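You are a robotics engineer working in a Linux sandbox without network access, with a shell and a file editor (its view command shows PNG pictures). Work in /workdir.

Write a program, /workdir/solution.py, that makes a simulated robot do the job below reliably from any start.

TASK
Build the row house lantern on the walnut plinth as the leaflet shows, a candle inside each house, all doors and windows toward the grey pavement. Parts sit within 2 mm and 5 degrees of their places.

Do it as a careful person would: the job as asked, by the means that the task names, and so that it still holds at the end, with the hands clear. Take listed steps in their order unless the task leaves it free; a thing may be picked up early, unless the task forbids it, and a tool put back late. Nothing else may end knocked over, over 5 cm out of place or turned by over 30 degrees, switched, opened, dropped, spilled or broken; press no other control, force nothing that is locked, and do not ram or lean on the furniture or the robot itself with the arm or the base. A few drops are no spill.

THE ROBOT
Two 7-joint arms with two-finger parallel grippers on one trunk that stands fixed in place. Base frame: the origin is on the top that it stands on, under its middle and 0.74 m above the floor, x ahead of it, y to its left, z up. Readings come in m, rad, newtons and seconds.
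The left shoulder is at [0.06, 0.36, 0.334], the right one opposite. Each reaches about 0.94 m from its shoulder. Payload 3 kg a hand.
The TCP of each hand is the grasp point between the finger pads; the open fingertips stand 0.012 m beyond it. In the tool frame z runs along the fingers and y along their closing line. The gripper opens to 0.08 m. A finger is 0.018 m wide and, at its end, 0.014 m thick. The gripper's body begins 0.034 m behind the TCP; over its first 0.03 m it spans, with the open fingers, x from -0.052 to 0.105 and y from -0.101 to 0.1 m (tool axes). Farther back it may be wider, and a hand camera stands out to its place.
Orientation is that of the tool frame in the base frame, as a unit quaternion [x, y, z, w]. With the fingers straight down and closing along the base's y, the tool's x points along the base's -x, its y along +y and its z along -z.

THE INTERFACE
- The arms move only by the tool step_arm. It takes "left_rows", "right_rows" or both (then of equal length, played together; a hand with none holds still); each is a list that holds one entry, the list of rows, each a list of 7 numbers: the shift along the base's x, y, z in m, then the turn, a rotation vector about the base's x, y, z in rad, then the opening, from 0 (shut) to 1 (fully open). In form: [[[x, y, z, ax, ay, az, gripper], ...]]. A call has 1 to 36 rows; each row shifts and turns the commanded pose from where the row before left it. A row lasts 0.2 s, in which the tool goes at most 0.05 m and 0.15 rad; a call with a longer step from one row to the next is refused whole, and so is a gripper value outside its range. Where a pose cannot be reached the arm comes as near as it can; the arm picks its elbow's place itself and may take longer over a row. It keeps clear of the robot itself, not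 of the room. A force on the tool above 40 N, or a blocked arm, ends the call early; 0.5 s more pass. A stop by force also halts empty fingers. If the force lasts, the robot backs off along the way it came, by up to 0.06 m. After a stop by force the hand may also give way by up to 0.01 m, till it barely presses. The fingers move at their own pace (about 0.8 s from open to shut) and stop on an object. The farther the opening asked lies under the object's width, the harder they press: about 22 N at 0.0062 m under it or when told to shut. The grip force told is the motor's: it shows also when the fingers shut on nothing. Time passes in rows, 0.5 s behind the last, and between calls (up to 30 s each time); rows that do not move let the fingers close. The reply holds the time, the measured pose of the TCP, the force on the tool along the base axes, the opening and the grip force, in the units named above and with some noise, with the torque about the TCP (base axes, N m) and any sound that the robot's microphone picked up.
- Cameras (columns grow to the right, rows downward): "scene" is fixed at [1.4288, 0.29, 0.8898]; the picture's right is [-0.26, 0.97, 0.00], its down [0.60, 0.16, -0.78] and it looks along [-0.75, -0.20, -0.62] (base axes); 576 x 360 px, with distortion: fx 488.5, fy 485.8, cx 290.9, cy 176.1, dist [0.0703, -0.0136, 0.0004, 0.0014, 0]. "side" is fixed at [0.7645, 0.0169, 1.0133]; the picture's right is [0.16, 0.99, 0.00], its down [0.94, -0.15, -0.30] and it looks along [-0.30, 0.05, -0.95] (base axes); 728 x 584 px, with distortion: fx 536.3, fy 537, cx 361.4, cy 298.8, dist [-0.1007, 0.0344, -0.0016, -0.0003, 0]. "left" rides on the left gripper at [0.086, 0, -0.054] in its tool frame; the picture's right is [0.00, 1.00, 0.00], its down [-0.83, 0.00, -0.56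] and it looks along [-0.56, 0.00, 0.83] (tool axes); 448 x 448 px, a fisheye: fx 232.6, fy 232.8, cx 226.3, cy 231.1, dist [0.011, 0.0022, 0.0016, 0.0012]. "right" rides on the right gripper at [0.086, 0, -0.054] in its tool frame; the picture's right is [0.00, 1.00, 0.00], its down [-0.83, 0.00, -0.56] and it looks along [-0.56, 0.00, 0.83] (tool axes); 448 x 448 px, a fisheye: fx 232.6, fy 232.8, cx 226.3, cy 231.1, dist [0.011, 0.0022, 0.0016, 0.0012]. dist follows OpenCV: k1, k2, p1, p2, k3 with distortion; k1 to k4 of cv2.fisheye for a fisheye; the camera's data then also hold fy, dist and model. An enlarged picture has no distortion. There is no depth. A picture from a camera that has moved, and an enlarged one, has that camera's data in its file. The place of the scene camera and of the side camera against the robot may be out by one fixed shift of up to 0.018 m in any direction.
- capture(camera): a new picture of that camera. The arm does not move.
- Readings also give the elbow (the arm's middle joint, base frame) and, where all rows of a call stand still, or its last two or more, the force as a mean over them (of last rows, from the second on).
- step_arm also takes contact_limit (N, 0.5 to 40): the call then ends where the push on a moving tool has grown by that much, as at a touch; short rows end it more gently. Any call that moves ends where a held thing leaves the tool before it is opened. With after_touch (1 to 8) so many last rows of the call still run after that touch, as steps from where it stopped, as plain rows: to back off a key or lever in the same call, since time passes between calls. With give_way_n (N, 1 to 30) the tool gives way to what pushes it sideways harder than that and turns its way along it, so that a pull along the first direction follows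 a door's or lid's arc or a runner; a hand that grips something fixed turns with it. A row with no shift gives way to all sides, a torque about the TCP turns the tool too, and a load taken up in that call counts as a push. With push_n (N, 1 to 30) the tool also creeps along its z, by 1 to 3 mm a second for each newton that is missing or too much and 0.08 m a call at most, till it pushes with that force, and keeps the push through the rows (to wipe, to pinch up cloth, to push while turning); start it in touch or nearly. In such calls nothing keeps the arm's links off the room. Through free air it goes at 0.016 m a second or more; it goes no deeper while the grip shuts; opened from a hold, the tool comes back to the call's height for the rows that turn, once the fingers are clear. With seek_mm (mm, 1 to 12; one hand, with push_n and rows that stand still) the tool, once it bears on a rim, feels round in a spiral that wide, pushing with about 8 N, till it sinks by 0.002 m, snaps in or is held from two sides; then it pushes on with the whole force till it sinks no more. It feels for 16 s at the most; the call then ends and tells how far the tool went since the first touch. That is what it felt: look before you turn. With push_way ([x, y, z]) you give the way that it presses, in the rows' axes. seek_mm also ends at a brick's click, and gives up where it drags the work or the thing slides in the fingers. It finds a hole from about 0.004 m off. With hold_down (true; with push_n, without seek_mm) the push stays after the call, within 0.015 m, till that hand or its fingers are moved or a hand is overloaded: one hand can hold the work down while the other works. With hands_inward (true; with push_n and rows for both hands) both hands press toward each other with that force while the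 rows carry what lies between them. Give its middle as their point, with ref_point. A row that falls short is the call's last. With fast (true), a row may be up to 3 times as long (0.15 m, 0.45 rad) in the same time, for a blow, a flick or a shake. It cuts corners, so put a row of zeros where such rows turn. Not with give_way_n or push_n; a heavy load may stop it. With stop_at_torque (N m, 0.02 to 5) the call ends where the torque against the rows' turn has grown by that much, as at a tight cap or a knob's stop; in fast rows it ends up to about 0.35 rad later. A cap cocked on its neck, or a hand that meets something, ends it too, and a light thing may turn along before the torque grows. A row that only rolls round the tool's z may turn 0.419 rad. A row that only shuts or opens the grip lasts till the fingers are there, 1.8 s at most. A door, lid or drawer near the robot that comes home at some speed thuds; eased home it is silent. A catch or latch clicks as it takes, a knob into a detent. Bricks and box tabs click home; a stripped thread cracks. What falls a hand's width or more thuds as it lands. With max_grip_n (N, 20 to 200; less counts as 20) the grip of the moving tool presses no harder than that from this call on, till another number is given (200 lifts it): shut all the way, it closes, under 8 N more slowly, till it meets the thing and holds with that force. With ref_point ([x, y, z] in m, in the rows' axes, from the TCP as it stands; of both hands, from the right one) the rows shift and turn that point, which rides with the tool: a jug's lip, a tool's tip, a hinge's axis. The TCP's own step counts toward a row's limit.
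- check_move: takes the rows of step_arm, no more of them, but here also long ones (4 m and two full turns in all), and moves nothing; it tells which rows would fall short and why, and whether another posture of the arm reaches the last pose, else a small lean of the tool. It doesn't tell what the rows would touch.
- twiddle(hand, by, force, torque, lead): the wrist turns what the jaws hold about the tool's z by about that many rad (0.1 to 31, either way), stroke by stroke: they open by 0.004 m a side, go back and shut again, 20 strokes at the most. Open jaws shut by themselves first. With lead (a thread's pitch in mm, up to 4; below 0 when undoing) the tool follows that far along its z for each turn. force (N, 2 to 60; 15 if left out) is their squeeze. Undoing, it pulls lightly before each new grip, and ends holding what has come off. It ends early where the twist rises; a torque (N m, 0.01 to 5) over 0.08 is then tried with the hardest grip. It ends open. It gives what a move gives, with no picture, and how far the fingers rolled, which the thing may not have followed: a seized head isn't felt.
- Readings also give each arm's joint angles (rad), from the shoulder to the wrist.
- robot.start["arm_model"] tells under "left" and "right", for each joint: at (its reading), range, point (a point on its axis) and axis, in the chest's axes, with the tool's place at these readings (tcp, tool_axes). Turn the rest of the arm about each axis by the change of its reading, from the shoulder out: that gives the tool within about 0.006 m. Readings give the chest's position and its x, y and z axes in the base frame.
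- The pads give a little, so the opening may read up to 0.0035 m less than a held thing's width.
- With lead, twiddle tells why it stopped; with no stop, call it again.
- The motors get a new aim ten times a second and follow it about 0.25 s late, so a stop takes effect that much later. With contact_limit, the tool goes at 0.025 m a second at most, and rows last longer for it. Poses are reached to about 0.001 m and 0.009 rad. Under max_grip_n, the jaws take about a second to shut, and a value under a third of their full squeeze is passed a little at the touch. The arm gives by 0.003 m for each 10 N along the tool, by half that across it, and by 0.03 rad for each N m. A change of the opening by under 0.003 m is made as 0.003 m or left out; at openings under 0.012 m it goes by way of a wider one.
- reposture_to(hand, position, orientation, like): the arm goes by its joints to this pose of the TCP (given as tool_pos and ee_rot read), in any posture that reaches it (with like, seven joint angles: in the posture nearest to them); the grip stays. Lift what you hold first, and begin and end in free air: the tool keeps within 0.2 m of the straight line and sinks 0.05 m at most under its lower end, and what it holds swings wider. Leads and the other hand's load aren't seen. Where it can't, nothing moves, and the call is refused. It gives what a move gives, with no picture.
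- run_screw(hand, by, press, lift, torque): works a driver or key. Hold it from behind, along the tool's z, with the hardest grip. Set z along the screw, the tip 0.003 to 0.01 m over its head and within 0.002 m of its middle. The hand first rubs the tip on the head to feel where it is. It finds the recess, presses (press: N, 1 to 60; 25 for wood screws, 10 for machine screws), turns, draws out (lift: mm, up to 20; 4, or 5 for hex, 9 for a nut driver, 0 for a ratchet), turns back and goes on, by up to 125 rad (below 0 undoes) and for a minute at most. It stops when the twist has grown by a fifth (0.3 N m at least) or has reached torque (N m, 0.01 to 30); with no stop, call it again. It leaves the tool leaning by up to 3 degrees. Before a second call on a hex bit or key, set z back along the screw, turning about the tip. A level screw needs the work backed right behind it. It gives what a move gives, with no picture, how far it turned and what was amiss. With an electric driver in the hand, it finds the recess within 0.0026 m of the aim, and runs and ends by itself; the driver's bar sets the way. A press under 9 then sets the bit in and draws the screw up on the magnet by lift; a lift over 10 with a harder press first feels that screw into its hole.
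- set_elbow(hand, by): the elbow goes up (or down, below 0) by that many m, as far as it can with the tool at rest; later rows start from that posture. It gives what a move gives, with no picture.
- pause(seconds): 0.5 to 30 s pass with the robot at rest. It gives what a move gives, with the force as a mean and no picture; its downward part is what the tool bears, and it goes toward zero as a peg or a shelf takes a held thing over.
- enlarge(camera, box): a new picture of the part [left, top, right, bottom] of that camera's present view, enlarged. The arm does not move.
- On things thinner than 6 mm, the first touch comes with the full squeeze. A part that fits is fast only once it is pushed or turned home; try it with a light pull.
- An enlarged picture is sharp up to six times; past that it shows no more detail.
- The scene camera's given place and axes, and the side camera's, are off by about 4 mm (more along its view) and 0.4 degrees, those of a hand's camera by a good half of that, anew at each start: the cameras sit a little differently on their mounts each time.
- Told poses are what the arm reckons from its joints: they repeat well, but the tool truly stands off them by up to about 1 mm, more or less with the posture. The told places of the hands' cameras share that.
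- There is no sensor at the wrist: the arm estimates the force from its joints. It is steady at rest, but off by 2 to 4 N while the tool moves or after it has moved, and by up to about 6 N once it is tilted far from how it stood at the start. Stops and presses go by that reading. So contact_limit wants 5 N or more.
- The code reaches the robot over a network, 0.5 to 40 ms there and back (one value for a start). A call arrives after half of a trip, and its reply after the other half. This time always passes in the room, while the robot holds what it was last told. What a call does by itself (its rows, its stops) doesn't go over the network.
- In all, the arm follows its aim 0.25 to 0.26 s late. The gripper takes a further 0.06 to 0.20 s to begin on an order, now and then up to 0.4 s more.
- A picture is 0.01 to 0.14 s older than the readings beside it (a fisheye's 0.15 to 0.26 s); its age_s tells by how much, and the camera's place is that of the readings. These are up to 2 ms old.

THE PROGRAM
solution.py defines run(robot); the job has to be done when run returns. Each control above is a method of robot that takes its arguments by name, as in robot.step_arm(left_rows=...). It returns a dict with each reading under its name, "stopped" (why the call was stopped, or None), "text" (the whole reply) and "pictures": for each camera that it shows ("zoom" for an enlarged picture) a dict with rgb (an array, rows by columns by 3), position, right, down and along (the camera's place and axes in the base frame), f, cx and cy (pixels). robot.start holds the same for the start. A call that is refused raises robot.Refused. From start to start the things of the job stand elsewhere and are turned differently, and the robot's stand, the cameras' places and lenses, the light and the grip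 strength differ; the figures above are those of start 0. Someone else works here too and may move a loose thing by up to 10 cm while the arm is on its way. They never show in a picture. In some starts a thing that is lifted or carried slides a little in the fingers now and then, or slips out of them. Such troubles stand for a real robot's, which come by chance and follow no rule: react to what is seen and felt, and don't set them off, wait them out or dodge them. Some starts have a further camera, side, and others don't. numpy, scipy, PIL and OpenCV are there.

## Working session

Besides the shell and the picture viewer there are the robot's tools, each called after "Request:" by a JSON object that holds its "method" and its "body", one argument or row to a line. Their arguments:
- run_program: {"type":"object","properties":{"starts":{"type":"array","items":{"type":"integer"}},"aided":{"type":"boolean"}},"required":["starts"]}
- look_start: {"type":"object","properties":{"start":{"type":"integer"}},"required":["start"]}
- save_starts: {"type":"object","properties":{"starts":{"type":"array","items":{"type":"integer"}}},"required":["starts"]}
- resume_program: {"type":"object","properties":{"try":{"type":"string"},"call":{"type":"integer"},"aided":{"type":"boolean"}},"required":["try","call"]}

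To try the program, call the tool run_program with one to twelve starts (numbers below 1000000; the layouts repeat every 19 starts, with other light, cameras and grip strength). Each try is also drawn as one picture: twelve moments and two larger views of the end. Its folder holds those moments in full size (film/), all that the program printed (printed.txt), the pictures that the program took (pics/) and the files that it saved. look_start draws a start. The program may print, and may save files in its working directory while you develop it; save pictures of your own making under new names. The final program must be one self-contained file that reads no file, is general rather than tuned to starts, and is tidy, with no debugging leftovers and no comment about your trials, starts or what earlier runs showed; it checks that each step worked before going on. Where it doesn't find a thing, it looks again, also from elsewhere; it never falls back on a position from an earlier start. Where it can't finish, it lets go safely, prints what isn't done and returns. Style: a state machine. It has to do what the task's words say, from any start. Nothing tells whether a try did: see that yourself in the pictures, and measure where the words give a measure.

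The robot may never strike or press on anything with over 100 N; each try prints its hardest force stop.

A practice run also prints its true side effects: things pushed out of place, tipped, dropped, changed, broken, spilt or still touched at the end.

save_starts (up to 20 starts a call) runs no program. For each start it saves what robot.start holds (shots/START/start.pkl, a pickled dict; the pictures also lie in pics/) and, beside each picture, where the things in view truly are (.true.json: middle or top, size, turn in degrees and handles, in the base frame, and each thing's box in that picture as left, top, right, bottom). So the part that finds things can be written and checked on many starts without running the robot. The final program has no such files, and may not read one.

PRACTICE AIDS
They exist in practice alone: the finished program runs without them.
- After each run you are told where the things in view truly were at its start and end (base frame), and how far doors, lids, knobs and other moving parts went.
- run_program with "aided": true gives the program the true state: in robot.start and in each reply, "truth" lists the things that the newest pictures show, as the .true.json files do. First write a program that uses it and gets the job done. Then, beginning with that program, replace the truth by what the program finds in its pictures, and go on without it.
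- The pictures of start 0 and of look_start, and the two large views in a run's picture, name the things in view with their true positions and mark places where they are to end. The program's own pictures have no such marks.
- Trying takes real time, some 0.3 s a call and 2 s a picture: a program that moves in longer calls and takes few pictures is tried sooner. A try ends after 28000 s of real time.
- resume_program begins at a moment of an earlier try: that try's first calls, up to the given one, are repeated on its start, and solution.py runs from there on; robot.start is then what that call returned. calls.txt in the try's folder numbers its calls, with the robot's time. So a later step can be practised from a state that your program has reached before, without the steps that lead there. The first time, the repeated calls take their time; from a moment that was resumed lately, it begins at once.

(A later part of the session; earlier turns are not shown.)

```bash
cd /workdir; cat dev/src/p8_job.py
```

```text
# ---------------------------------------------------------------- the job

PARKED = {'left': 45 * DEG, 'right': -110 * DEG}
# Each survey's stations: their distance and bearings from the left arm, the hand's twist and the view's slope.
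SURVEYS = ((0.48, (2, -24, -50, -76), 0, 22), (0.52, (12, -16, -44, -70), -60, 12), (0.5, (-6, -32, -58, -80), 50, 30))
TILES = [(right, down) for right in (-0.25, 0.25) for down in (-0.37, 0.14)]
# Views of the plinth that calibrate a camera: azimuth from the arm's bearing, slope, distance.
CALIBRATION = ((-5, 40, 0.3), (-50, 25, 0.45), (-95, 30, 0.2), (175, 30, 0.3), (85, 10, 0.22))
# Azimuths to look from, the best first: any side, those that show a front or a back, and those across a first view.
SIDES = np.array([0, 40, -40, 90, -90, 135, -135, 180])
FRONT_VIEWS = np.array([0, 30, -30, 180, 150, 210, 55, -55, 90, -90])
CROSS_VIEWS = np.array([70, -70, 110, -110, 40, -40, 180])
SEARCH_ORDER = (GROUND['teal'], GROUND['yellow'], GROUND['red'], FLAT, GABLE, MANSARD, TREE, CANDLE, CHIMNEY)
MOST_SETBACKS, MOST_SURVEYS = 10, 24
# How far off a part is left: if more is to be built on it, if nothing is, if it has been built on, and at the most.
BEARING, TOPMOST, COVERED, TOLERANCE = 1.1 * MM, 1.5 * MM, 1.8 * MM, 2 * MM
RISE_LIMIT, TURN_LIMIT = 2.2 * MM, 3 * DEG
# How much of the joints' play is used to keep a house plumb.
LIP_PLAY, PEG_PLAY, TURN_PLAY = 0.6 * MM, 0.2 * MM, 0.8 * DEG


class State(Enum):
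    SURVEY = auto()
    CALIBRATE = auto()
    TAKE_STOCK = auto()
    CHOOSE = auto()
    INSPECT = auto()
    PLAN = auto()
    APPROACH = auto()
    GRASP = auto()
    TRANSPORT = auto()
    SEAT = auto()
    RELEASE = auto()
    VERIFY = auto()
    MEASURE = auto()
    PUT_BACK = auto()
    RECOVER = auto()
    FINISH = auto()
    DONE = auto()


def mismatch(thing, frame):
    """By how much a thing's middle is beside and above where a pose would put it, and turned from that."""
    shift, rotation = thing.centre - thing.at(frame).centre, frame[:3, :3].T @ thing.frame[:3, :3]
    return length(shift[:2]), shift[2], lean(rotation) if thing.kind.spun else length(turn_between(np.eye(3), rotation))


class Builder:
    """The state machine.  Each state has a method of its name, which returns the next state."""

    def __init__(self, robot):
        self.troubles = Halted, robot.Refused, ValueError, cv2.error
        self.arms = [Arm(robot, 'left'), Arm(robot, 'right')]
        self.cameras = {arm: Camera(arm) for arm in self.arms}
        self.scene = Scene([MAST] + [arm.pedestal for arm in self.arms])
        self.steps, self.setbacks = leaflet_steps(), Counter()
        self.inspected, self.placed, self.verified, self.measured = set(), {}, set(), True
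        self.surveys, self.fruitless, self.wides, self.tiles = 0, 0, [], []
        self.plinth, self.seatings = Thing(PLINTH.shape, np.eye(4), PLINTH), 0
        self.arm = self.step = self.part = self.errand = self.stance = None

    def run(self):
        state = State.SURVEY
        while state is not State.DONE:
            if self.setbacks[self.step] > 2 * MOST_SETBACKS:
                state = State.FINISH
            try:
                state = getattr(self, state.name.lower())()
            except self.troubles as trouble:
                state = self.setback(trouble, State.RECOVER)

    # -- helpers

    @property
    def camera(self):
        return self.cameras[self.arm]

    def setback(self, reason, state):
        self.setbacks[self.step] += 1
        print(f'Setback with {self.step or "the survey"}: {reason}')
        return state

    def use(self, arm):
        """Parks the other arm, so that this one has the table to itself."""
        if arm is not self.arm:
            other, = set(self.arms) - {arm}
            other.stand(PARKED[other.name])
            if self.arm:
                arm.stand(0)
            self.arm = arm

    def solve(self, task, point, without=None):
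        """A planner's answer to a task; the arm takes another posture if only that gives one."""
        things, whim = self.scene.others(without), self.setbacks[self.step]
        answer = task(Planner(self.arm, things, None, whim))
        for posture in self.arm.postures(point):
            if not answer and task(Planner(self.arm, things, posture, whim)):
                self.arm.stand(*posture)
                answer = task(Planner(self.arm, things, None, whim))
        return answer

    def go_to(self, tools, ceiling=LOOSE, then=None):
        """Brings the hand to rest at the first of these poses that it can reach, and from there a given stance."""
        way = tools and self.solve(lambda planner: planner.visit(tools, ceiling, then), tools[0][:3, 3])
        if way:
            self.arm.drive(way.poses)
            self.arm.settle()
        return bool(way)

    def look_at(self, thing, azimuths, slopes=(35, 22), margin=25 * MM):
        """A close picture of a thing from the first of the azimuths that gives a free view, or None."""
        camera, covers = self.camera, self.scene.others(thing)
        top = carry(thing.frame, thing.shape.hull[::5])
        top = top[top[:, 2] > thing.centre[2]]

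        def is_free(tool):
            eye = (tool @ camera.mount)[:3, 3]
            return np.any([cover.hides(eye, top) for cover in covers], axis=0).mean() < 0.35

        tools = (camera.viewpoint(thing.centre, azimuth, slope * DEG, distance)
                 for azimuth in azimuths for distance in (0.24, 0.33, 0.44) for slope in slopes)
        if self.go_to(list(filter(is_free, tools))):
            return camera.picture_of(thing.centre, thing.shape.radius + margin)
        return None

    def scrutinise(self, part):
        """The best reading of a loose part from near by, in doubt from two sides; None if there is no view."""
        front = self.arm.bearing(part.centre) if part.kind.spun else np.arctan2(*-part.frame[1::-1, 1])
        picture, covers = self.look_at(part, front + FRONT_VIEWS * DEG), self.scene.others(part)
        fit = picture and self.scene.examine(part.kind, part.centre, [picture], covers)
        if fit and fit.edges < CERTAIN:
            second = self.look_at(part, hand_azimuth(self.arm.tool) + CROSS_VIEWS * DEG)
            return self.scene.examine_freely(part.kind, part.centre, [picture, second] if second else [picture], covers)
        return fit

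    def missing(self, kind):
        """How many parts that look like a kind are still to be found."""
        kinds = look_alikes(kind)
        return max(0, sum(step.kind in kinds for step in self.steps) - len(self.scene.all(*kinds)))

    def loose_parts(self):
        return [thing for thing in self.scene.things if thing.kind.pads and thing not in self.placed.values()]

    def refit(self, thing, picture, reach, firmness=CLOSE_UP):
        covers = self.scene.others(thing)
        return Fit.of(settle(thing, [picture], covers, reach, firmness), [picture], covers)

    def above(self, step):
        """The steps whose parts stand over that of a step, from below."""
        return [other for other in self.steps if other in self.placed and other.rests_on(step)]

    def build(self, without=None):
        """The plinth and the parts that show on it as one thing, and those parts."""
        parts = [self.plinth] + [part for step, part in self.placed.items()
                                 if part is not without and not (step.kind is CANDLE and self.above(step))]
        lofts = [(carry(inverse(self.plinth.frame) @ part.frame, rings), paints)
                 for part in parts for rings, paints in part.shape.lofts]
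        shape = Shape(lofts, 3 * MM)
        return Thing(shape, self.plinth.frame, Kind('build', shape, PLINTH.paint)), parts

    def move_build(self, frame):
        """Puts the plinth level at a pose, and with it all that is built on it."""
        change = levelled(frame) @ inverse(self.plinth.frame)
        for thing in self.placed.values():
            thing.frame = change @ thing.frame
        self.plinth.frame = levelled(frame)

    def follow_build(self, picture, without=None):
        """Measures the build in a picture; tells whether it is there."""
        whole, parts = self.build(without)
        covers = self.scene.others(*parts)
        fit = Fit.of(settle(whole, [picture], covers, 4 * MM, CLOSE_UP), [picture], covers)
        if fit.edges > LIKELY:
            self.move_build(fit.thing.frame)
        return fit.edges > LIKELY

    def gauge(self, pictures):
        """The plinth and each part that shows on it, with how it stands in pictures from several sides."""
        whole, parts = self.build()
        return dict(zip(parts, adjust(self.camera, whole, parts, pictures, self.scene.others(*parts))))

    def is_amiss(self, step, found, limit):
        """Whether a step's part is found too far off its place."""
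        shift, rise, angle = mismatch(found, self.plinth.frame @ step.place)
        return shift > limit or rise > RISE_LIMIT or angle > TURN_LIMIT

    def redo(self, step, found):
        """Takes a step up again whose part is found off its place."""
        shift, _, angle = mismatch(found, self.plinth.frame @ step.place)
        self.step, self.part = step, self.placed[step]
        self.part.frame = found.frame
        self.verified.discard(step)
        return self.setback(f'it is {shift / MM:.1f} mm and {angle / DEG:.1f} degrees off', State.PLAN)

    def forget(self, part):
        """Takes a part off the table's map and off the build."""
        self.scene.things.remove(part)
        self.placed = {step: thing for step, thing in self.placed.items() if thing is not part}
        self.verified &= set(self.placed)

    def lose(self, part, reason):
        self.forget(part)
        return self.setback(reason, State.SURVEY)

    def holds(self):
        return self.arm.load is not None and self.arm.gap > self.stance.grip.width / 2

    def stagings(self, part, lies, rise=0.0):
        """Poses for putting a part down on free spots, lying in one of some ways."""
        spots = self.scene.free_spots(part, self.plinth.centre)
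        return [shifted(self.scene.resting(part.kind, turn(angle * DEG * Z) @ lie, spot).frame, rise * Z)
                for spot in spots for lie in lies for angle in range(0, 360, 45)]

    def clearings(self, thing, reach):
        """Errands that take away the loose parts within reach of a thing, the nearest first."""
        distances = {other: thing.distance(other.centre[None], reach)[0] for other in self.loose_parts()}
        for other in sorted(distances, key=distances.get):
            if distances[other] < reach and (other is not self.part or thing is self.part):
                yield Errand(other, self.stagings(other, [other.frame[:3, :3]]))

    def errands(self):
        """What may be done to get the step's part to its place, the most direct first."""
        part = self.part
        if self.above(self.step):
            top = self.placed[self.above(self.step)[-1]]
            yield Errand(top, self.stagings(top, [top.kind.stand]))
            return
        if part.kind.spun or lean(part.frame) < TUMBLE:
            yield Errand(part, spins(part.kind, self.plinth.frame @ self.step.place), final=True)
        yield from self.clearings(self.plinth, 40 * MM)
        for angle, rise in releases(part):
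            axes = (Y, -Y, X, -X)[:1 if angle == 0 else 2 if part.kind.spun else 4]
            yield Errand(part, self.stagings(part, [turn(angle * axis) for axis in axes], rise))
        yield from self.clearings(part, 80 * MM)

    # -- the states

    def survey(self):
        """Looks over the table from above and finds the plinth, the leaflet and the trays."""
        if self.surveys == MOST_SURVEYS:
            return State.FINISH
        self.use(self.arms[0])
        camera, scene = self.camera, self.scene
        radius, bearings, twist, slope = SURVEYS[self.surveys % len(SURVEYS)]
        self.surveys, self.wides, self.tiles = self.surveys + 1, [], []
        for bearing in bearings:
            target = self.arm.base + radius * level(bearing * DEG)
            if self.go_to([camera.viewpoint(target, (bearing + twist + more) * DEG, slope * DEG, 0.5)
                           for more in (0, -30, 30, -60, 60, 90, -90, 120)], UNSEEN):
                self.wides.append(camera.enlarge((0, 0), 0.64))
                self.tiles += [camera.enlarge(direction, 0.293) for direction in TILES]
        if not self.wides:
            raise Halted('no station can be reached')
        if camera.gains is None:
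            camera.balance(self.wides, square(0.3, 30) + WORK_MIDDLE)
        scene.recheck(scene.all(PLINTH), self.wides, SURE)
        if not scene.all(PLINTH):
            self.find_plinth()
        scene.recheck(scene.all(LEAFLET, TRAY), self.wides, FAINT)
        for kind, count in ((LEAFLET, 1), (TRAY, 2)):
            scene.search(kind, self.wides, count - len(scene.all(kind)), LIKELY)
        if not (scene.all(PLINTH) and scene.all(LEAFLET)):
            return State.SURVEY
        return State.TAKE_STOCK if camera.calibrated else State.CALIBRATE

    def find_plinth(self):
        """Searches for the plinth; what is built on it goes with it."""
        kind, scene = self.build()[0].kind, Scene(self.scene.fixtures + self.scene.all(LEAFLET))
        scene.search(kind, self.wides, 1, FAINT)
        for found in scene.things:
            self.move_build(found.frame)
            self.scene.things.append(self.plinth)

    def calibrate(self):
        """Looks at the plinth from all sides to learn how the camera sits on the hand."""
        camera, plinth, covers = self.camera, self.plinth, self.scene.others(self.plinth)
        bearing, pictures = self.arm.bearing(plinth.centre), []
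        for azimuth, slope, distance in CALIBRATION:
            side = bearing + azimuth * DEG
            if self.go_to([camera.viewpoint(plinth.centre, side + more * DEG, slope * DEG, distance + back)
                           for back in (0, 0.08, 0.16) for more in (0, 25, -25)]):
                pictures.append(camera.enlarge((0, -0.04), 0.474))
        if camera.gains is None and pictures:
            camera.balance(pictures, square(0.2, 30) + plinth.frame[:3, 3])
        hull = carry(plinth.frame, plinth.shape.hull[::20])
        far = [picture for picture in self.wides + self.tiles
               if picture.camera is camera and picture.shows(hull, covers).mean() > 0.6]
        found = self.gauge(pictures + far)[plinth]
        if len(pictures) < 3 or min(Fit.of(found, [picture], covers, 1 * MM).edges for picture in pictures) < LIKELY:
            camera.error = np.eye(4)
            return self.setback('the views of the plinth do not agree', State.SURVEY)
        camera.calibrated = True
        self.move_build(found.frame)
        return State.TAKE_STOCK if self.arm is self.arms[0] else State.PLAN

    def take_stock(self):
        """Finds the loose parts in the survey's pictures; looks again from elsewhere if one is missing."""
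< truncated lines 298-301 >
...views, scene.others(thing), 5 * MM).frame
        scene.recheck(self.loose_parts(), self.tiles)
        for kind in SEARCH_ORDER:
            scene.search(kind, self.tiles, self.missing(kind), SURE)
        for kind in filter(self.missing, SEARCH_ORDER):
            for far in scene.candidates(kind, self.tiles, self.missing(kind) + 4):
                near = self.scrutinise(far.thing)
                fit, bar = (near, SURE) if near else (far, LIKELY)
                if fit.edges > bar:
                    scene.admit(fit)
                if not self.missing(kind):
                    break
        self.wides, self.tiles = [], []
        complete = len(scene.all(TRAY)) == 2 and not any(map(self.missing, SEARCH_ORDER))
        self.fruitless = 0 if complete else self.fruitless + 1
        if 0 < self.fruitless < len(SURVEYS):
            return State.SURVEY
        return State.MEASURE if self.placed else State.CHOOSE

    def choose(self):
        """Picks the leaflet's next step and a part for it."""
        due = [step for step in self.steps if step not in self.verified]
        due = [step for step in due if step.panel == due[0].panel and self.setbacks[step] < MOST_SETBACKS]
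        step = min(due, key=lambda step: self.setbacks[step] // 3, default=None)
        self.use(self.arms[0])
        if not self.measured and (step is None or step.panel > self.step.panel):
            return State.MEASURE
        if step is None:
            return State.FINISH
        self.step = step
        if step in self.placed:
            return State.VERIFY
        goal = carry(self.plinth.frame, step.place[:3, 3])
        alike = [part for part in self.loose_parts() if part.kind in look_alikes(step.kind)]
        unsure = [part for part in alike if part not in self.inspected]
        parts = [part for part in alike if part.kind is step.kind] or unsure
        if not parts:
            return self.setback('no such part is to be seen', State.SURVEY)
        parts.sort(key=lambda part: length(part.centre - goal))
        self.part = parts[self.setbacks[step] // 2 % len(parts)]
        return State.INSPECT

    def inspect(self):
        """Makes sure from near by what the part is, how it lies and where its front is."""
        part = self.part
        for _ in range(3):
            fit = self.scrutinise(part)
            if fit is None:
                return State.PLAN
            if fit.edges < SURE or fit.paint < 0.25:
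                return self.lose(part, 'the part has gone')
            shift, _, angle = mismatch(part, fit.thing.frame)
            part.shape, part.frame, part.kind = fit.thing.shape, fit.thing.frame, fit.thing.kind
            if shift < 10 * MM and angle < 20 * DEG:
                break
        self.inspected.add(part)
        return State.PLAN if part.kind is self.step.kind else self.setback('it is another part', State.CHOOSE)

    def plan(self):
        """Finds an errand for the part, and an arm and a grip for that errand."""
        for self.errand in self.errands():
            part = self.errand.part
            stances = self.solve(lambda planner: planner.transfer(self.errand), part.centre, part)
            if stances:
                self.stance = stances[0]
                return State.APPROACH
            other, = set(self.arms) - {self.arm}
            if any(Planner(other, self.scene.others(part), posture).transfer(self.errand)
                   for posture in other.postures(part.centre)) and self.setbacks[self.step] < MOST_SETBACKS:
                self.use(other)
                return self.setback('it takes the other arm', State.PLAN if self.camera.calibrated else State.CALIBRATE)
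        if self.step not in self.placed:
            self.forget(self.part)
        return self.setback('there is no way to grip it', State.SURVEY)

    def approach(self):
        """Stands off from the part, ready to grip, and measures it a last time."""
        part, tool = self.errand.part, self.stance.tool
        self.arm.order = self.stance.gap
        if not self.go_to([shifted(tool, away * MM * way) for away in (80, 110, 150) for way in (-tool[:3, 2], Z)],
                          then=self.stance):
            return self.setback('there is no room above the part', State.CHOOSE)
        picture = self.camera.picture_of(part.centre, part.shape.radius + 15 * MM)
        fit = self.refit(part, picture, 6 * MM, CLOSE_UP if lean(part.frame) < 1 * DEG else LYING)
        if fit.edges < SURE:
            return self.lose(part, 'the part has gone')
        part.frame = fit.thing.frame
        return State.GRASP

    def grasp(self):
        """Feels down round the part, shuts the fingers and checks what they hold."""
        arm, part, pick = self.arm, self.errand.part, self.stance
        frame = min(spins(part.kind, part.frame), key=lambda frame: np.abs(frame - pick.frame).sum())
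        if not pick.amend(Planner(arm, self.scene.others(part)), frame, 2.3 * MM):
            return self.setback('the grip no longer fits', State.CHOOSE)
        arm.drive(pick.way.lead)
        if arm.feel_down(pick.tool, 3 * MM) > 2.5 * MM:
            arm.lift(60 * MM)
            return self.setback('the hand met something', State.SURVEY)
        arm.grip(0)
        if not -6 * MM < arm.gap - pick.grip.width < 2.5 * MM:
            arm.grip(max(pick.gap, arm.gap + 6 * MM))
            arm.lift(60 * MM)
            return self.setback('the fingers do not hold it', State.CHOOSE)
        arm.load, part.frame, self.seatings = pick.grip.load, frame, 0
        self.forget(part)
        return State.TRANSPORT

    def transport(self):
        """Carries the part to just above where it goes."""
        delivery = self.solve(lambda planner: planner.delivery(self.stance.grip, self.errand), self.plinth.centre)
        if not delivery:
            return self.setback('there is no way to carry it', State.PUT_BACK)
        self.stance, way = delivery
        self.arm.drive(way.poses)
        self.arm.settle()
        return State.SEAT

    def seat(self):
        """Measures the held part and its support from one spot, then feels it down into place."""
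        arm, camera, put, aim = self.arm, self.camera, self.stance, self.stance.frame
        held = arm.load.at(arm.tool @ arm.load.frame)
        fit = settle_held(held, camera.picture_of(held.centre, held.shape.radius + 12 * MM))
        if not self.holds():
            raise Halted('the part has left the fingers')
        if fit.edges > LIKELY:
            arm.load = held.at(inverse(arm.tool) @ fit.thing.frame)
        elif self.errand.final:
            return self.setback('the part sits oddly in the fingers', State.PUT_BACK)
        put.grip = replace(put.grip, frame=inverse(arm.load.frame))
        if self.errand.final:
            aim = self.aim(aim)
            if aim is None:
                return self.setback('its support is not where it was', State.PUT_BACK)
        self.seatings += 1
        again = State.TRANSPORT if self.seatings < 3 else State.PUT_BACK
        if not put.amend(Planner(arm, self.scene.others()), aim, 1.2 * MM):
            return self.setback('there is no way down', again)
        arm.drive(put.way.lead)
        if not self.errand.final:
            arm.feel_down(shifted(put.tool, -4 * MM * Z), 15 * MM)
        elif arm.feel_down(shifted(put.tool, 0.3 * MM * Z), 11 * MM) > 3 * MM:
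            return self.setback('it does not go down', again)
        return State.RELEASE

    def aim(self, planned):
        """Where to seat the part: on its support, and within the joint's play toward the plinth's grid; or None."""
        step, picture = self.step, self.camera.picture_of(planned[:3, 3], 70 * MM)
        if not self.follow_build(picture):
            return None
        support = self.placed[step.support] if step.support else self.plinth
        fit = self.refit(support, picture, 0)
        if fit.edges < LIKELY:
            return None
        joint = inverse(step.support.place) @ step.place if step.support else step.place
        drift = inverse(support.frame @ joint) @ self.plinth.frame @ step.place
        play = PEG_PLAY if step.kind.spun else LIP_PLAY
        place = fit.thing.frame @ joint @ pose(np.clip(drift[:3, 3], -play, play) * (1, 1, 0),
                                               turn(np.clip(heading(drift), -TURN_PLAY, TURN_PLAY) * Z))
        return pose(place[:3, 3], planned[:3, :3]) if step.kind.spun else levelled(place)

    def release(self):
        """Opens the fingers at the moment when the part is on its mark."""
        arm, part = self.arm, self.errand.part
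        if self.errand.final:
            arm.trim(self.stance.tool)
            self.placed[self.step], self.measured = part, False
        arm.grip(self.stance.gap)
        arm.load, part.frame = None, self.stance.frame
        self.scene.things.append(part)
        if self.errand.final:
            return State.VERIFY
        return self.setback('a part is set aside', State.SURVEY if self.errand.retreat else State.CHOOSE)

    def verify(self):
        """Makes sure from near by that the step's part sits in its place; in doubt it looks from other sides."""
        step, part, fits = self.step, self.placed[self.step], []
        for aside in (0, 100, 100):
            picture = self.look_at(part, hand_azimuth(self.arm.tool) + (aside + SIDES) * DEG)
            if picture is None:
                return self.setback('it cannot be seen', State.SURVEY)
            if not self.follow_build(self.camera.picture_of((part.centre + self.plinth.centre) / 2, 0.13), part):
                return self.setback('the plinth is not where it was', State.SURVEY)
            due, covers = self.plinth.frame @ step.place, self.scene.others(part)
            fit = Fit.of(settle(part.at(due), [picture], covers, 4 * MM), [picture], covers)
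            if fit.edges < CERTAIN:
                astray = settle(part, [picture], covers, 15 * MM)
                crooked = Fit.of(settle_freely(astray, [picture], covers), [picture], covers)
                fit = crooked if crooked.edges > fit.edges + 0.15 and crooked.seen > 0.8 * fit.seen else fit
            fits.append(fit)
            if fit.edges > SURE and not self.is_amiss(step, fit.thing, 1.5 * TOLERANCE):
                break
        else:
            fit = best(fits)
        if fit.edges < LIKELY:
            self.verified.discard(step.under)
            return self.lose(part, 'it is not in its place')
        if self.is_amiss(step, fit.thing, 1.5 * TOLERANCE):
            return self.redo(step, fit.thing)
        self.verified.add(step)
        return State.CHOOSE

    def measure(self):
        """Measures each part against the plinth, from all sides so that the camera's faults cancel."""
        camera, middle, pictures = self.camera, carry(self.plinth.frame, 50 * MM * Z), []
        for azimuth in heading(self.plinth.frame) + np.array([-45, -135, 135, 45]) * DEG:
            if self.go_to([camera.viewpoint(middle, azimuth + more * DEG, slope * DEG, distance)
                           for more in (0, 25, -25) for distance in (0.3, 0.36, 0.45) for slope in (50, 40, 28)]):
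                pictures.append(camera.picture_of(middle, 0.145))
        error, fits = camera.error, {}
        for part, found in self.gauge(pictures).items():
            reverse = found.at(found.frame @ pose(rotation=turn(np.pi * Z)))
            covers = self.scene.others(part)
            fits[part] = best(Fit.of(reading, pictures, covers, 1 * MM) for reading in (found, reverse))
        camera.error = error
        if fits[self.plinth].edges < LIKELY:
            return self.setback('the plinth is not where it was', State.SURVEY)
        self.move_build(fits[self.plinth].thing.frame)
        shown = {step: fits[self.placed[step]].thing for step in self.steps if self.placed.get(step) in fits}
        for step, thing in shown.items():
            height = (self.plinth.frame @ step.place)[2, 3]
            self.placed[step].frame = levelled(shifted(thing.frame, (height - thing.frame[2, 3]) * Z))
            if fits[self.placed[step]].edges < LIKELY and not self.above(step):
                self.verified.discard(step)
        for step, thing in shown.items():
            bears = any(other.support is step for other in self.steps)
            limit = (COVERED if self.above(step) else BEARING if bears else TOPMOST) + 0.15 * MM * self.setbacks[step]
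            if self.setbacks[step] < MOST_SETBACKS and self.is_amiss(step, thing, min(limit, TOLERANCE)):
                return self.redo(step, thing)
        self.measured = True
        return State.CHOOSE

    def put_back(self):
        """Takes the held part back to where it came from or to a free spot; failing that, lets go of it."""
        if self.errand.retreat:
            self.let_go()
            return State.SURVEY
        part = self.errand.part
        origin = [part.frame] if self.scene.floor(part.centre) < SLAB * MM and lean(part.frame) < 2 * DEG else []
        self.errand = Errand(part, origin + self.stagings(part, [part.kind.stand, part.frame[:3, :3]]), retreat=True)
        return State.TRANSPORT

    def let_go(self):
        """Lowers what is held over a free spot until it rests, and opens the fingers."""
        arm = self.arm
        self.go_to([pose(spot + 90 * MM * Z, hand_turn(hand_azimuth(arm.tool) + side * DEG))
                    for spot in self.scene.free_spots(arm.load, arm.tool[:3, 3]) for side in SIDES])
        arm.feel_down(shifted(arm.tool, -arm.tool[2, 3] * Z), 50 * MM)
        arm.grip(arm.gap + 10 * MM)
        arm.load = None

    def recover(self):
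        """Gets the hand clear after a move went wrong."""
        arm = self.arm
        if arm is None:
            return State.SURVEY
        arm.settle()
        if self.holds():
            arm.lift(40 * MM)
            return State.PUT_BACK
        if arm.load and self.errand.final:
            part = arm.load.at(self.plinth.frame @ self.step.place)
            if length((arm.tool @ arm.load.frame - part.frame)[:2, 3]) < 15 * MM:
                self.scene.things.append(part)
                self.placed[self.step], self.measured = part, False
                arm.load = None
                arm.lift(60 * MM)
                return State.VERIFY
        arm.load = None
        arm.stand(*arm.postures(arm.tool[:3, 3])[0])
        return State.SURVEY

    def finish(self):
        """Leaves the hands empty and clear, and tells how far the job got."""
        try:
            if self.arm:
                if self.holds():
                    self.let_go()
                self.arm.stand(0)
        except self.troubles as trouble:
            print(f'The arm could not be parked: {trouble}')
        undone = [str(step) for step in self.steps if step not in self.verified]
        print('Not done: ' + ', '.join(undone) if undone else 'The lantern is built.')
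        return State.DONE


def run(robot):
    Builder(robot).run()
```

```bash
cd /workdir; cat dev/src/p6_find.py; sed -n 294,304p dev/src/p8_job.py
```

```text
# ---------------------------------------------------------------- finding things

WORK_MIDDLE, WORK_REACH = np.array([0.42, 0.05, 0]), 0.5


def look_alikes(kind):
    storeys = [GROUND.get(kind.paint), UPPER.get(kind.paint)]
    return storeys if kind in storeys else [kind]


def rivals(thing):
    """The other readings of a thing: as each of its look-alikes, and with each side as its front."""
    kind = thing.kind
    for other, angle in itertools.product(look_alikes(kind), () if kind.spun or kind is LEAFLET else range(0, 360, 90)):
        rotation = thing.frame[:3, :3] @ turn(angle * DEG * Z)
        yield Thing(other.shape, pose(thing.centre - rotation @ other.shape.centre, rotation), other)


def best(fits):
    return max(fits, key=lambda fit: fit.evidence)


def best_views(pictures, point, radius, covers, count=2):
    """The pictures that show most of a ball round a point."""
    ball = point + square(0.7 * radius, 2)
    shares = np.array([picture.shows(ball, covers).mean() for picture in pictures])
    return [pictures[i] for i in np.argsort(-shares, kind='stable')[:count] if shares[i] > max(0.2, shares.max() / 2)]


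def tilts(kind):
    """Turns that put each side and corner of a part downward; its two halves count as alike."""
    for slope in np.arange(0, 181, 15) * DEG:
        count = 1 if kind.spun else max(1, round(12 * np.sin(slope)))
        yield from (turn(slope * Y) @ turn(k * np.pi / count * Z) for k in range(count))


class Scene:
    """All that is known to stand on the table."""

    def __init__(self, fixtures):
        self.fixtures, self.things = fixtures, []

    def all(self, *kinds):
        return [thing for thing in self.things if thing.kind in kinds]

    def others(self, *things):
        return self.fixtures + [thing for thing in self.things if thing not in things]

    def floor(self, points):
        """The height of what a part would stand on at these points."""
        heights = np.zeros(points.shape[:-1])
        for thing in self.all(TRAY, PLINTH):
            inside = (np.abs(carry(inverse(thing.frame), points))[..., :2] < thing.shape.half[:2]).all(-1)
            heights[inside] = (TRAY_FLOOR if thing.kind is TRAY else SLAB) * MM
        return heights

    def resting(self, kind, rotation, spot):
        """A thing of a kind that lies in this turn with its middle over a spot."""
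        height = self.floor(spot) * bool(kind.pads) - (kind.shape.vertices @ rotation[2]).min()
        return Thing(kind.shape, pose([*(spot - rotation @ kind.shape.centre)[:2], height], rotation), kind)

    def grounded(self, thing):
        """The thing set down on what is under it, unless it is so far above that something else must bear it."""
        corners = carry(thing.frame, thing.shape.vertices)
        gap = (corners[:, 2] - self.floor(corners)).min()
        return thing.at(shifted(thing.frame, -gap * Z)) if abs(gap) < 4 * MM else thing

    def spots(self, kind, pictures, covers):
        """The free spots where the pictures show a blob of a kind's paint, the likeliest first."""
        step = max(4 * MM, kind.shape.radius / 12)
        count = int(WORK_REACH / step)
        height = 4 * MM + kind.shape.half[2] * (0.5 if kind is LEAFLET else 1.2)
        grid = square(count * step, count) + WORK_MIDDLE + height * Z
        votes, views = np.zeros((2, len(grid)), np.float32)
        for picture in pictures:
            shown = picture.shows(grid, covers)
            if shown.any():
                votes[shown] += sample(picture.painted(kind.paint), picture.project(grid[shown])[0])
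                views[shown] += 1
        share = (votes / np.maximum(views, 1)).reshape(2 * count + 1, -1)
        near, far = (cv2.GaussianBlur(share, (0, 0), k * kind.shape.half[:2].max() / step) for k in (0.55, 1.4))
        heat = near - 0.9 * far
        peaks = np.flatnonzero((heat == cv2.dilate(heat, np.ones((5, 5)))) & (heat > 0.04))
        solids = [thing for thing in covers if thing.kind not in (TRAY, PLINTH)]
        return [spot for spot in grid[peaks[np.argsort(-heat.flat[peaks])]] if clearance(solids, spot[None]) > 6 * MM]

    def examine(self, kind, spot, pictures, covers):
        """The best fit near a spot for a thing that stands upright, turned any way."""
        size = kind.shape.radius
        reach, steps = max(0.6 * size, 16 * MM), 1 if kind.spun else 40 if size > 0.1 else 36
        shifts = square(reach, 7)
        shifts[:, 2] = (self.floor(spot + shifts) - self.floor(spot)) * bool(kind.pads)
        frames = [self.resting(kind, turn(k * 2 * np.pi / steps * Z) @ kind.stand, spot).frame for k in range(steps)]

        def settled(thing, play):
            thing = self.resting(thing.kind, thing.frame[:3, :3], thing.centre)
            return Fit.of(settle(thing, pictures, covers, play), pictures, covers)

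        guesses = matches(Thing(kind.shape, frames[0], kind), frames, shifts, pictures, covers, reach / 11)
        fit = best(settled(guess, reach / 4) for guess in itertools.islice(guesses, 4))
        if fit.edges < 0.6 * LIKELY:
            return fit
        return best([fit] + [settled(rival, 5 * MM) for rival in rivals(fit.thing)])

    def examine_freely(self, kind, spot, pictures, covers):
        """The best fit near a spot, in pictures from two sides, for a part that may lie or lean any way."""
        reach, fits = max(0.6 * kind.shape.radius, 16 * MM), []
        frames = [self.resting(kind, turn(angle * DEG * Z) @ tilt, spot).frame
                  for tilt in tilts(kind) for angle in range(0, 360, 15)]

        def settled(thing):
            return Fit.of(settle_freely(thing, pictures, covers), pictures, covers)

        for picture in pictures:
            guesses = matches(Thing(kind.shape, frames[0], kind), frames, square(reach, 7), [picture], covers,
                              reach / 11, apart=30 * DEG)
            for guess in itertools.islice(guesses, 8):
                depths = np.arange(-15, 36, 2)[:, None] * MM * unit(picture.eye - guess.centre)
                fits.append(settled(sweep(guess, [guess.frame], depths, pictures, covers, 2 * MM)))
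        fit = best(fits + [settled(rival) for rival in rivals(best(fits).thing)])
        return replace(fit, thing=self.grounded(fit.thing))

    def candidates(self, kind, pictures, count):
        """The fits for an upright thing of a kind at so many of the likeliest free spots."""
        for spot in self.spots(kind, pictures, self.others())[:count]:
            views = best_views(pictures, spot, kind.shape.radius, self.others(), 2 if kind.pads else 3)
            if views:
                yield self.examine(kind, spot, views, self.others())

    def search(self, kind, pictures, wanted, bar):
        """Adds up to so many things that look like a kind and are not yet known."""
        enough, doubtful = len(self.things) + wanted, []
        for fit in self.candidates(kind, pictures, wanted + 7) if wanted > 0 else ():
            if fit.edges > SURE:
                self.admit(fit)
            else:
                doubtful.append(fit)
            if len(self.things) == enough:
                return
        for fit in sorted(doubtful, key=lambda fit: -fit.edges):
            if len(self.things) < enough and fit.edges > bar:
                self.admit(fit)

    def recheck(self, things, pictures, bar=LIKELY):
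        """Forgets those of the things that pictures no longer show in their places."""
        for thing in things:
            covers = self.others(thing)
            views = best_views(pictures, thing.centre, thing.shape.radius, covers)
            if views and Fit.of(settle(thing, views, covers, 3 * MM), views, covers).edges < bar:
                self.things.remove(thing)

    def admit(self, fit):
        """Takes a fit for a thing if it is well seen and stands clear of the known ones."""
        thing = fit.thing
        if fit.seen > 3 * thing.shape.radius and fit.paint > (0.3 if thing.kind.pads else 0.1):
            solids = [other for other in self.things if other.kind is not TRAY or not thing.kind.pads]
            is_new = all(length(other.centre - thing.centre) > thing.shape.half.min() for other in solids)
            if is_new and clearance(solids, carry(thing.frame, thing.shape.hull[::3])) > -3.5 * MM:
                self.things.append(thing)

    def free_spots(self, part, near, count=4):
        """Level spots amid the things on the table where a part has most room, close to a point."""
        corners = np.concatenate([carry(thing.frame, thing.shape.vertices) for thing in self.things])
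        outline = cv2.convexHull(np.float32(corners[corners[:, 2] < 20 * MM, :2]))
        grid = square(0.4, 20) + near * (1, 1, 0)
        grid = grid[[cv2.pointPolygonTest(outline, point[:2].tolist(), True) > 30 * MM for point in grid]]
        heights = self.floor(grid[:, None] + square(max(part.shape.radius, 45 * MM), 2))
        grid = grid[(np.ptp(heights, axis=1) == 0) & (heights[:, 0] < SLAB * MM)]
        solids = [thing for thing in self.others(part) if thing.kind is not TRAY]
        room, spots = np.min([thing.distance(grid + 15 * MM * Z, 0.12) for thing in solids], 0), []
        for i in np.argsort(0.2 * length(grid - near) - room):
            if room[i] > part.shape.radius + 5 * MM and all(length(grid[i] - spot) > 0.09 for spot in spots):
                spots.append(grid[i])
        return spots[:count]
        return State.TAKE_STOCK if self.arm is self.arms[0] else State.PLAN

    def take_stock(self):
        """Finds the loose parts in the survey's pictures; looks again from elsewhere if one is missing."""
        scene = self.scene
        for thing in scene.all(TRAY, LEAFLET):
            views = best_views(self.wides, thing.centre, thing.shape.radius, scene.others(thing), 3)
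            thing.frame = settle(thing, views, scene.others(thing), 5 * MM).frame
        scene.recheck(self.loose_parts(), self.tiles)
        for kind in SEARCH_ORDER:
            scene.search(kind, self.tiles, self.missing(kind), SURE)
```

```bash
cd /workdir; cat dev/src/p7_plan.py; cat dev/src/p3_world.py
```

```text
# ---------------------------------------------------------------- planning grips

FINE_LEAN, ROUGH_LEAN, TUMBLE = 62 * DEG, 78 * DEG, 30 * DEG
# The caution with which a carry is planned before the part is in the hand.
FORESIGHT = 1.25
MARGINS, AMPLE = ((6 * MM, 0.0), (3.5 * MM, 1.0), (2 * MM, 2.5)), 3 * MM
# For each axis of a part, the turns that bring the closing line of the fingers onto it.
SQUARINGS = ((90 * Z, -90 * Z), (0 * Z, 180 * Z), (90 * X, -90 * X))


@dataclass(eq=False)
class Grip:
    """How the fingers hold a part: the tool's pose in the part's frame."""
    kind: Kind
    frame: np.ndarray
    width: float
    cost: float
    inside: bool = False

    @property
    def load(self):
        return Thing(self.kind.shape, inverse(self.frame), self.kind)


def pad_frame(centre, squaring, tilt):
    """The tool's pose with its pads about a point."""
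    rotation = turn(squaring * DEG) @ hand_turn(0, tilt * DEG)
    return pose(centre - PAD_CENTRE * rotation[:, 2], rotation)


def grips(kind):
    """The grips across a whole part."""
    for rank, (axis, shift, height) in enumerate(kind.pads):
        centre = np.array([shift, 0, height] if axis else [0, shift, height]) * MM
        for squaring in SQUARINGS[axis][:1 if kind.spun and axis == 1 else 2]:
            for tilt in range(-180, 180, 10):
                awkward = kind.spun and (axis == 2 or 10 < tilt < 110)
                yield Grip(kind, pad_frame(centre, squaring, tilt), kind.widths[axis], 0.6 * rank + 5 * awkward)


def pinches(kind):
    """The grips on one wall of a storey, with a finger inside it."""
    for axis, side in itertools.product((0, 1), (-1, 1)):
        centre = side * (kind.widths[axis] - WALL * MM) / 2 * (X, Y)[axis] + (kind.rim - 2) * MM * Z
        for squaring, tilt in itertools.product(SQUARINGS[axis], range(-30, 31, 10)):
            yield Grip(kind, pad_frame(centre, squaring, tilt), WALL * MM, cost=10, inside=True)


def spins(kind, frame):
    """The poses in which a part is just as it is in this one."""
    if not kind.spun:
        return [frame]
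    first = np.arctan2(frame[2, 1], frame[2, 0]) if lean(frame) > 10 * DEG else -heading(frame)
    return [frame @ pose(rotation=turn((first + angle * DEG) * Z)) for angle in range(0, 360, 12)]


def releases(part):
    """The leans and heights at which a part may be let go so that it settles more upright, the gentlest first."""
    corners = part.shape.vertices
    steep = 0.85 * np.arctan2(corners[corners[:, 2] < 1 * MM, 0].max(), part.shape.centre[2])
    ways = ((0, 0), (steep / 2, 0), (steep, 0), (steep, 20 * MM), (np.pi / 2, 0), (np.pi / 2, 20 * MM))
    return [(angle, rise) for angle, rise in ways if angle < max(lean(part.frame) - TUMBLE, DEG)]


def hovers(tool):
    """Poses above one of the tool from which the camera sees past a held part to where it goes."""
    tilt = np.arcsin(tool[2, 0])
    back = np.clip(60 * MM * np.tan(min(37 * DEG + tilt, 80 * DEG)), 0, 80 * MM) * level(hand_azimuth(tool))
    return [shifted(tool, rise * MM * Z - share * back) for rise in (60, 80, 110, 150) for share in (1, 0.5, 1.5, 0)]


@dataclass
class Errand:
    """A part and the poses that it may be put in.

    A final errand takes the part to its place; a retreat only frees the hand.
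    """
    part: Thing
    goals: list
    final: bool = False
    retreat: bool = False

    @property
    def most_lean(self):
        return FINE_LEAN if self.final else ROUGH_LEAN

    def grips(self):
        """The ways to hold the part.  A standing storey that is only set aside may be pinched by one wall."""
        yield from grips(self.part.kind)
        if self.part.kind.rim and not self.final and lean(self.part.frame) < 10 * DEG:
            yield from pinches(self.part.kind)


@dataclass(eq=False)
class Stance:
    """The hand on a part at one end of a transfer."""
    planner: 'Planner'
    grip: Grip
    frame: np.ndarray
    cost: float

    @property
    def tool(self):
        return self.frame @ self.grip.frame

    @cached_property
    def opening(self):
        """The widest gap for which the fingers have room, with the cost of its tightness; or None."""
        held = [] if self.grip.inside else [self.grip.load.at(self.frame)]
        for margin, cost in MARGINS:
            gap = self.grip.width + 2 * margin
            points = carry(self.tool, hand_points(gap))
            room = clearance(self.planner.things, points, reach=AMPLE)
            if room > 0.45 * margin and clearance(held, points, reach=AMPLE) > 0.45 * margin:
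                return gap, cost + 1.5 * (AMPLE - room) / MM
        return None

    @property
    def gap(self):
        return self.opening[0]

    @cached_property
    def way(self):
        return self.planner.way_to(self.tool, self.gap)

    @cached_property
    def is_allowed(self):
        return self.planner.allows(self.way)

    def follows(self, way, tool, load, **limits):
        """Whether the stance can be taken from a pose of the tool at the end of a way."""
        arm, things = self.planner.arm, self.planner.things
        return arm.route(way.posture, tool, self.tool, things, self.gap, load, **limits) is not None

    def amend(self, planner, frame, leeway):
        """Takes a newly measured pose but keeps the gap; tells whether the hand still gets there."""
        self.frame = frame
        self.way = planner.way_to(self.tool, self.gap, leeway=leeway)
        return self.way is not None and planner.allows(self.way)


def cheapest(options):
    """Those of the options (tuples of stances) that the hand has room for and the arm a way to, by cost."""
    queue = [(sum(stance.cost for stance in option), i, False) for i, option in enumerate(options)]
    heapq.heapify(queue)
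    while queue:
        cost, i, measured = heapq.heappop(queue)
        if not measured and all(stance.opening for stance in options[i]):
            heapq.heappush(queue, (cost + sum(stance.opening[1] for stance in options[i]), i, True))
        elif measured and all(stance.way for stance in options[i]):
            yield options[i]


class Planner:
    """Finds grips and ways for one arm among things.

    Given a posture, it supposes the arm to be in it.  With some whim, it tries other stances than the best.
    """

    def __init__(self, arm, things, posture=None, whim=0):
        self.arm, self.things, self.supposed = arm, things + [TABLE], posture is not None
        self.whim, self.dice = min(whim, 3), np.random.default_rng(whim)
        self.joints = arm.easy_posture(*posture) if self.supposed else arm.joints
        self.tool = arm.chain(self.joints)[0] if self.supposed else arm.tool

    def way_to(self, tool, gap, **limits):
        return self.arm.route(self.joints, self.tool, tool, self.things, gap, self.arm.load, **limits)

    def allows(self, way):
        return self.supposed or self.arm.can_drive(way.poses)

    def visit(self, tools, ceiling, then):
        """A way to the first of these poses that has room round it and leads on to a given stance, or None."""
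        arm = self.arm
        points = bulk_points(arm.gap, arm.load)
        for tool in tools:
            if arm.reaches(tool) and sweeps_clear(self.things, [tool], points, LINK_ROOM):
                way = self.way_to(tool, arm.gap, ceiling=ceiling)
                if way and (then is None or then.follows(way, tool, arm.load)) and self.allows(way):
                    return way
        return None

    def stances(self, grip, frames, most_lean):
        for frame in frames:
            tool = frame @ grip.frame
            tilt, roll = np.pi - lean(tool), abs(tool[2, 1])
            if tilt > most_lean or roll > 0.5 or (HAND_CORNERS @ tool[2, :3]).min() < -tool[2, 3]:
                continue
            if self.arm.reaches(tool):
                twist = abs(wrapped(hand_azimuth(tool) - self.arm.bearing(tool[:3, 3])))
                cost = grip.cost / 2 + tilt / (20 * DEG) + 10 * roll + 0.2 * twist
                yield Stance(self, grip, frame, cost + self.whim * self.dice.random() / 2)

    def transfer(self, errand):
        """The best stances for taking up an errand's part and putting it at one of its goals, or None."""
        starts, options = spins(errand.part.kind, errand.part.frame), []
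        for grip in errand.grips():
            picks = list(self.stances(grip, starts, ROUGH_LEAN))
            options += itertools.product(picks, self.stances(grip, errand.goals, errand.most_lean) if picks else ())
        for pick, put in itertools.islice(cheapest(options), 60):
            leads_on = put.follows(pick.way, pick.tool, pick.grip.load, caution=FORESIGHT)
            if leads_on and pick.is_allowed and put.is_allowed:
                return pick, put
        return None

    def delivery(self, grip, errand):
        """The best stance for putting the held part at one of an errand's goals, and a way to above it; or None."""
        options = [(put,) for put in self.stances(grip, errand.goals, errand.most_lean)]
        for put, in itertools.islice(cheapest(options), 60):
            way = self.visit(hovers(put.tool), LOOSE, put)
            if way and put.is_allowed:
                return put, way
        return None


# ---------------------------------------------------------------- the leaflet's steps

@dataclass(eq=False)
class Step:
    """One part's place in the plinth's frame, its panel on the leaflet and the step just under it."""
    panel: int
    kind: Kind
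    place: np.ndarray
    under: 'Step' = None

    def __str__(self):
        return f'the {self.kind.name} of panel {self.panel}'

    @property
    def support(self):
        """The step that this one mates with; None for the plinth."""
        return self.under if self.under and self.under.kind is not CANDLE else None

    def rests_on(self, other):
        return self.under is not None and (self.under is other or self.under.rests_on(other))


def leaflet_steps():
    steps, tops = [], {}

    def add(panel, kind, house, x=0, y=0, z=0):
        place = pose(np.array([(house - 1) * PITCH + x, ROW + y, SLAB + z]) * MM)
        tops[house] = Step(panel, kind, place, tops.get(house))
        steps.append(tops[house])

    eaves = GROUND_HEIGHT + UPPER_HEIGHT
    for house in range(3):
        add(2, CANDLE, house, z=DISC)
    for panel, kinds, height in ((3, GROUND, 0), (4, UPPER, GROUND_HEIGHT)):
        for house, paint in enumerate(COLOURS):
            add(panel, kinds[paint], house, z=height)
    add(5, UPPER['teal'], 1, z=eaves)
    add(6, GABLE, 0, z=eaves)
    add(6, MANSARD, 2, z=eaves)
    add(6, FLAT, 1, z=eaves + UPPER_HEIGHT)
    add(7, CHIMNEY, 2, *MANSARD_PEG + eaves * Z)
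    add(7, CHIMNEY, 1, *FLAT_PEG + (eaves + UPPER_HEIGHT) * Z)
    return steps + [Step(8, TREE, pose(np.array(where) * MM)) for where in TREE_PEGS]
# ---------------------------------------------------------------- things and the room that they take

@dataclass(eq=False)
class Thing:
    """A shape at a pose in the base frame."""
    shape: Shape
    frame: np.ndarray
    kind: Kind = None

    @property
    def centre(self):
        return carry(self.frame, self.shape.centre)

    def at(self, frame):
        return Thing(self.shape, frame, self.kind)

    def distance(self, points, reach):
        """How far points lie from the thing, or the reach where they lie farther."""
        local = carry(inverse(self.frame), points)
        result = np.zeros(len(points)) + reach
        near = (np.abs(local - self.shape.centre) - self.shape.half).max(1) < reach
        if near.any():
            result[near] = np.minimum(result[near], self.shape.distance(local[near]))
        return result

    def hides(self, eye, points):
        rays, towards = unit(points - eye), self.centre - eye
        result = length(towards - (rays @ towards)[:, None] * rays) < self.shape.radius
        if result.any():
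            back = inverse(self.frame)
            result[result] = self.shape.crossed(carry(back, eye), carry(back, points[result]))
        return result


def clearance(things, points, radii=0.0, reach=20 * MM):
    """The least room between balls and things, up to a reach."""
    radii = np.zeros(len(points)) + radii
    low, high = (points - radii[:, None]).min(0), (points + radii[:, None]).max(0)
    for thing in things:
        span = np.abs(thing.frame[:3, :3]) @ thing.shape.half + reach
        if (thing.centre + span > low).all() and (thing.centre - span < high).all():
            reach = min(reach, (thing.distance(points, radii + reach) - radii).min())
    return reach


def fixture(lofts, x=0.0, y=0.0):
    return Thing(Shape(lofts, 1.0), pose((x, y, 0)))


def column(profile, x=0.0):
    return lathed([(0, profile[0][1]), *profile, (0, profile[-1][1])], '-', x)


TABLE = fixture([block((-1500, 1500), (-1500, 1500), (-200, 0))])
MAST = fixture([column([(52, 0), (52, 64), (32, 64), (32, 113), (18, 113), (18, 900)]),
                block((-74, 77), (-30, 30), (92, 114)), column([(41, 92), (41, 130)], -74)])
PEDESTAL = column([(105, 0), (105, 140), (76, 140), (76, 260), (90, 260), (90, 760)])

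FINGER = Shape([loft([[(x * a, y, z) for x, y in ((1, 0), (1, thick), (-1, thick), (-1, 0))] for a, thick, z in (
    (0, 0, -34), (10.5, 26, -34), (10.5, 26, -24), (9, 14, 1), (9, 14, 12), (0, 0, 12))], '-')], 2.5 * MM)
PALM = Shape([boxy([(0, 0, -125), (32, 102, -125), (32, 102, -85), (20, 102, -45), (18, 100, -34), (0, 0, -34)], '-'),
              block((-52, -28), (-16, 16), (-80, -43)), block((-30, 30), (-88, 88), (-160, -125))], 6 * MM)
CAMERA_BODY = Shape([block((78, 112), (-16, 16), (-80, -46)), block((30, 90), (-10, 10), (-100, -70))], 5 * MM)
HAND_CORNERS = np.concatenate([PALM.vertices, CAMERA_BODY.vertices])
PAD_CENTRE, WIDE_OPEN = 3.25 * MM, 80 * MM


def finger_frames(gap):
    return [pose(side * gap / 2 * Y, turn(Z * np.pi * (side < 0))) for side in (1, -1)]


def hand_points(gap):
    """Points on the hand's surface in the tool frame; those of the fingers come first."""
    return np.concatenate([carry(frame, FINGER.hull) for frame in finger_frames(gap)] + [PALM.hull, CAMERA_BODY.hull])


def hand_turn(azimuth, tilt=0.0):
    """Fingers down and camera toward an azimuth; a tilt about the closing line raises the camera."""
    return turn(azimuth * Z) @ np.diag([1.0, -1, -1]) @ turn(tilt * Y)


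def hand_azimuth(frame):
    return np.arctan2(frame[0, 1], -frame[1, 1])
```

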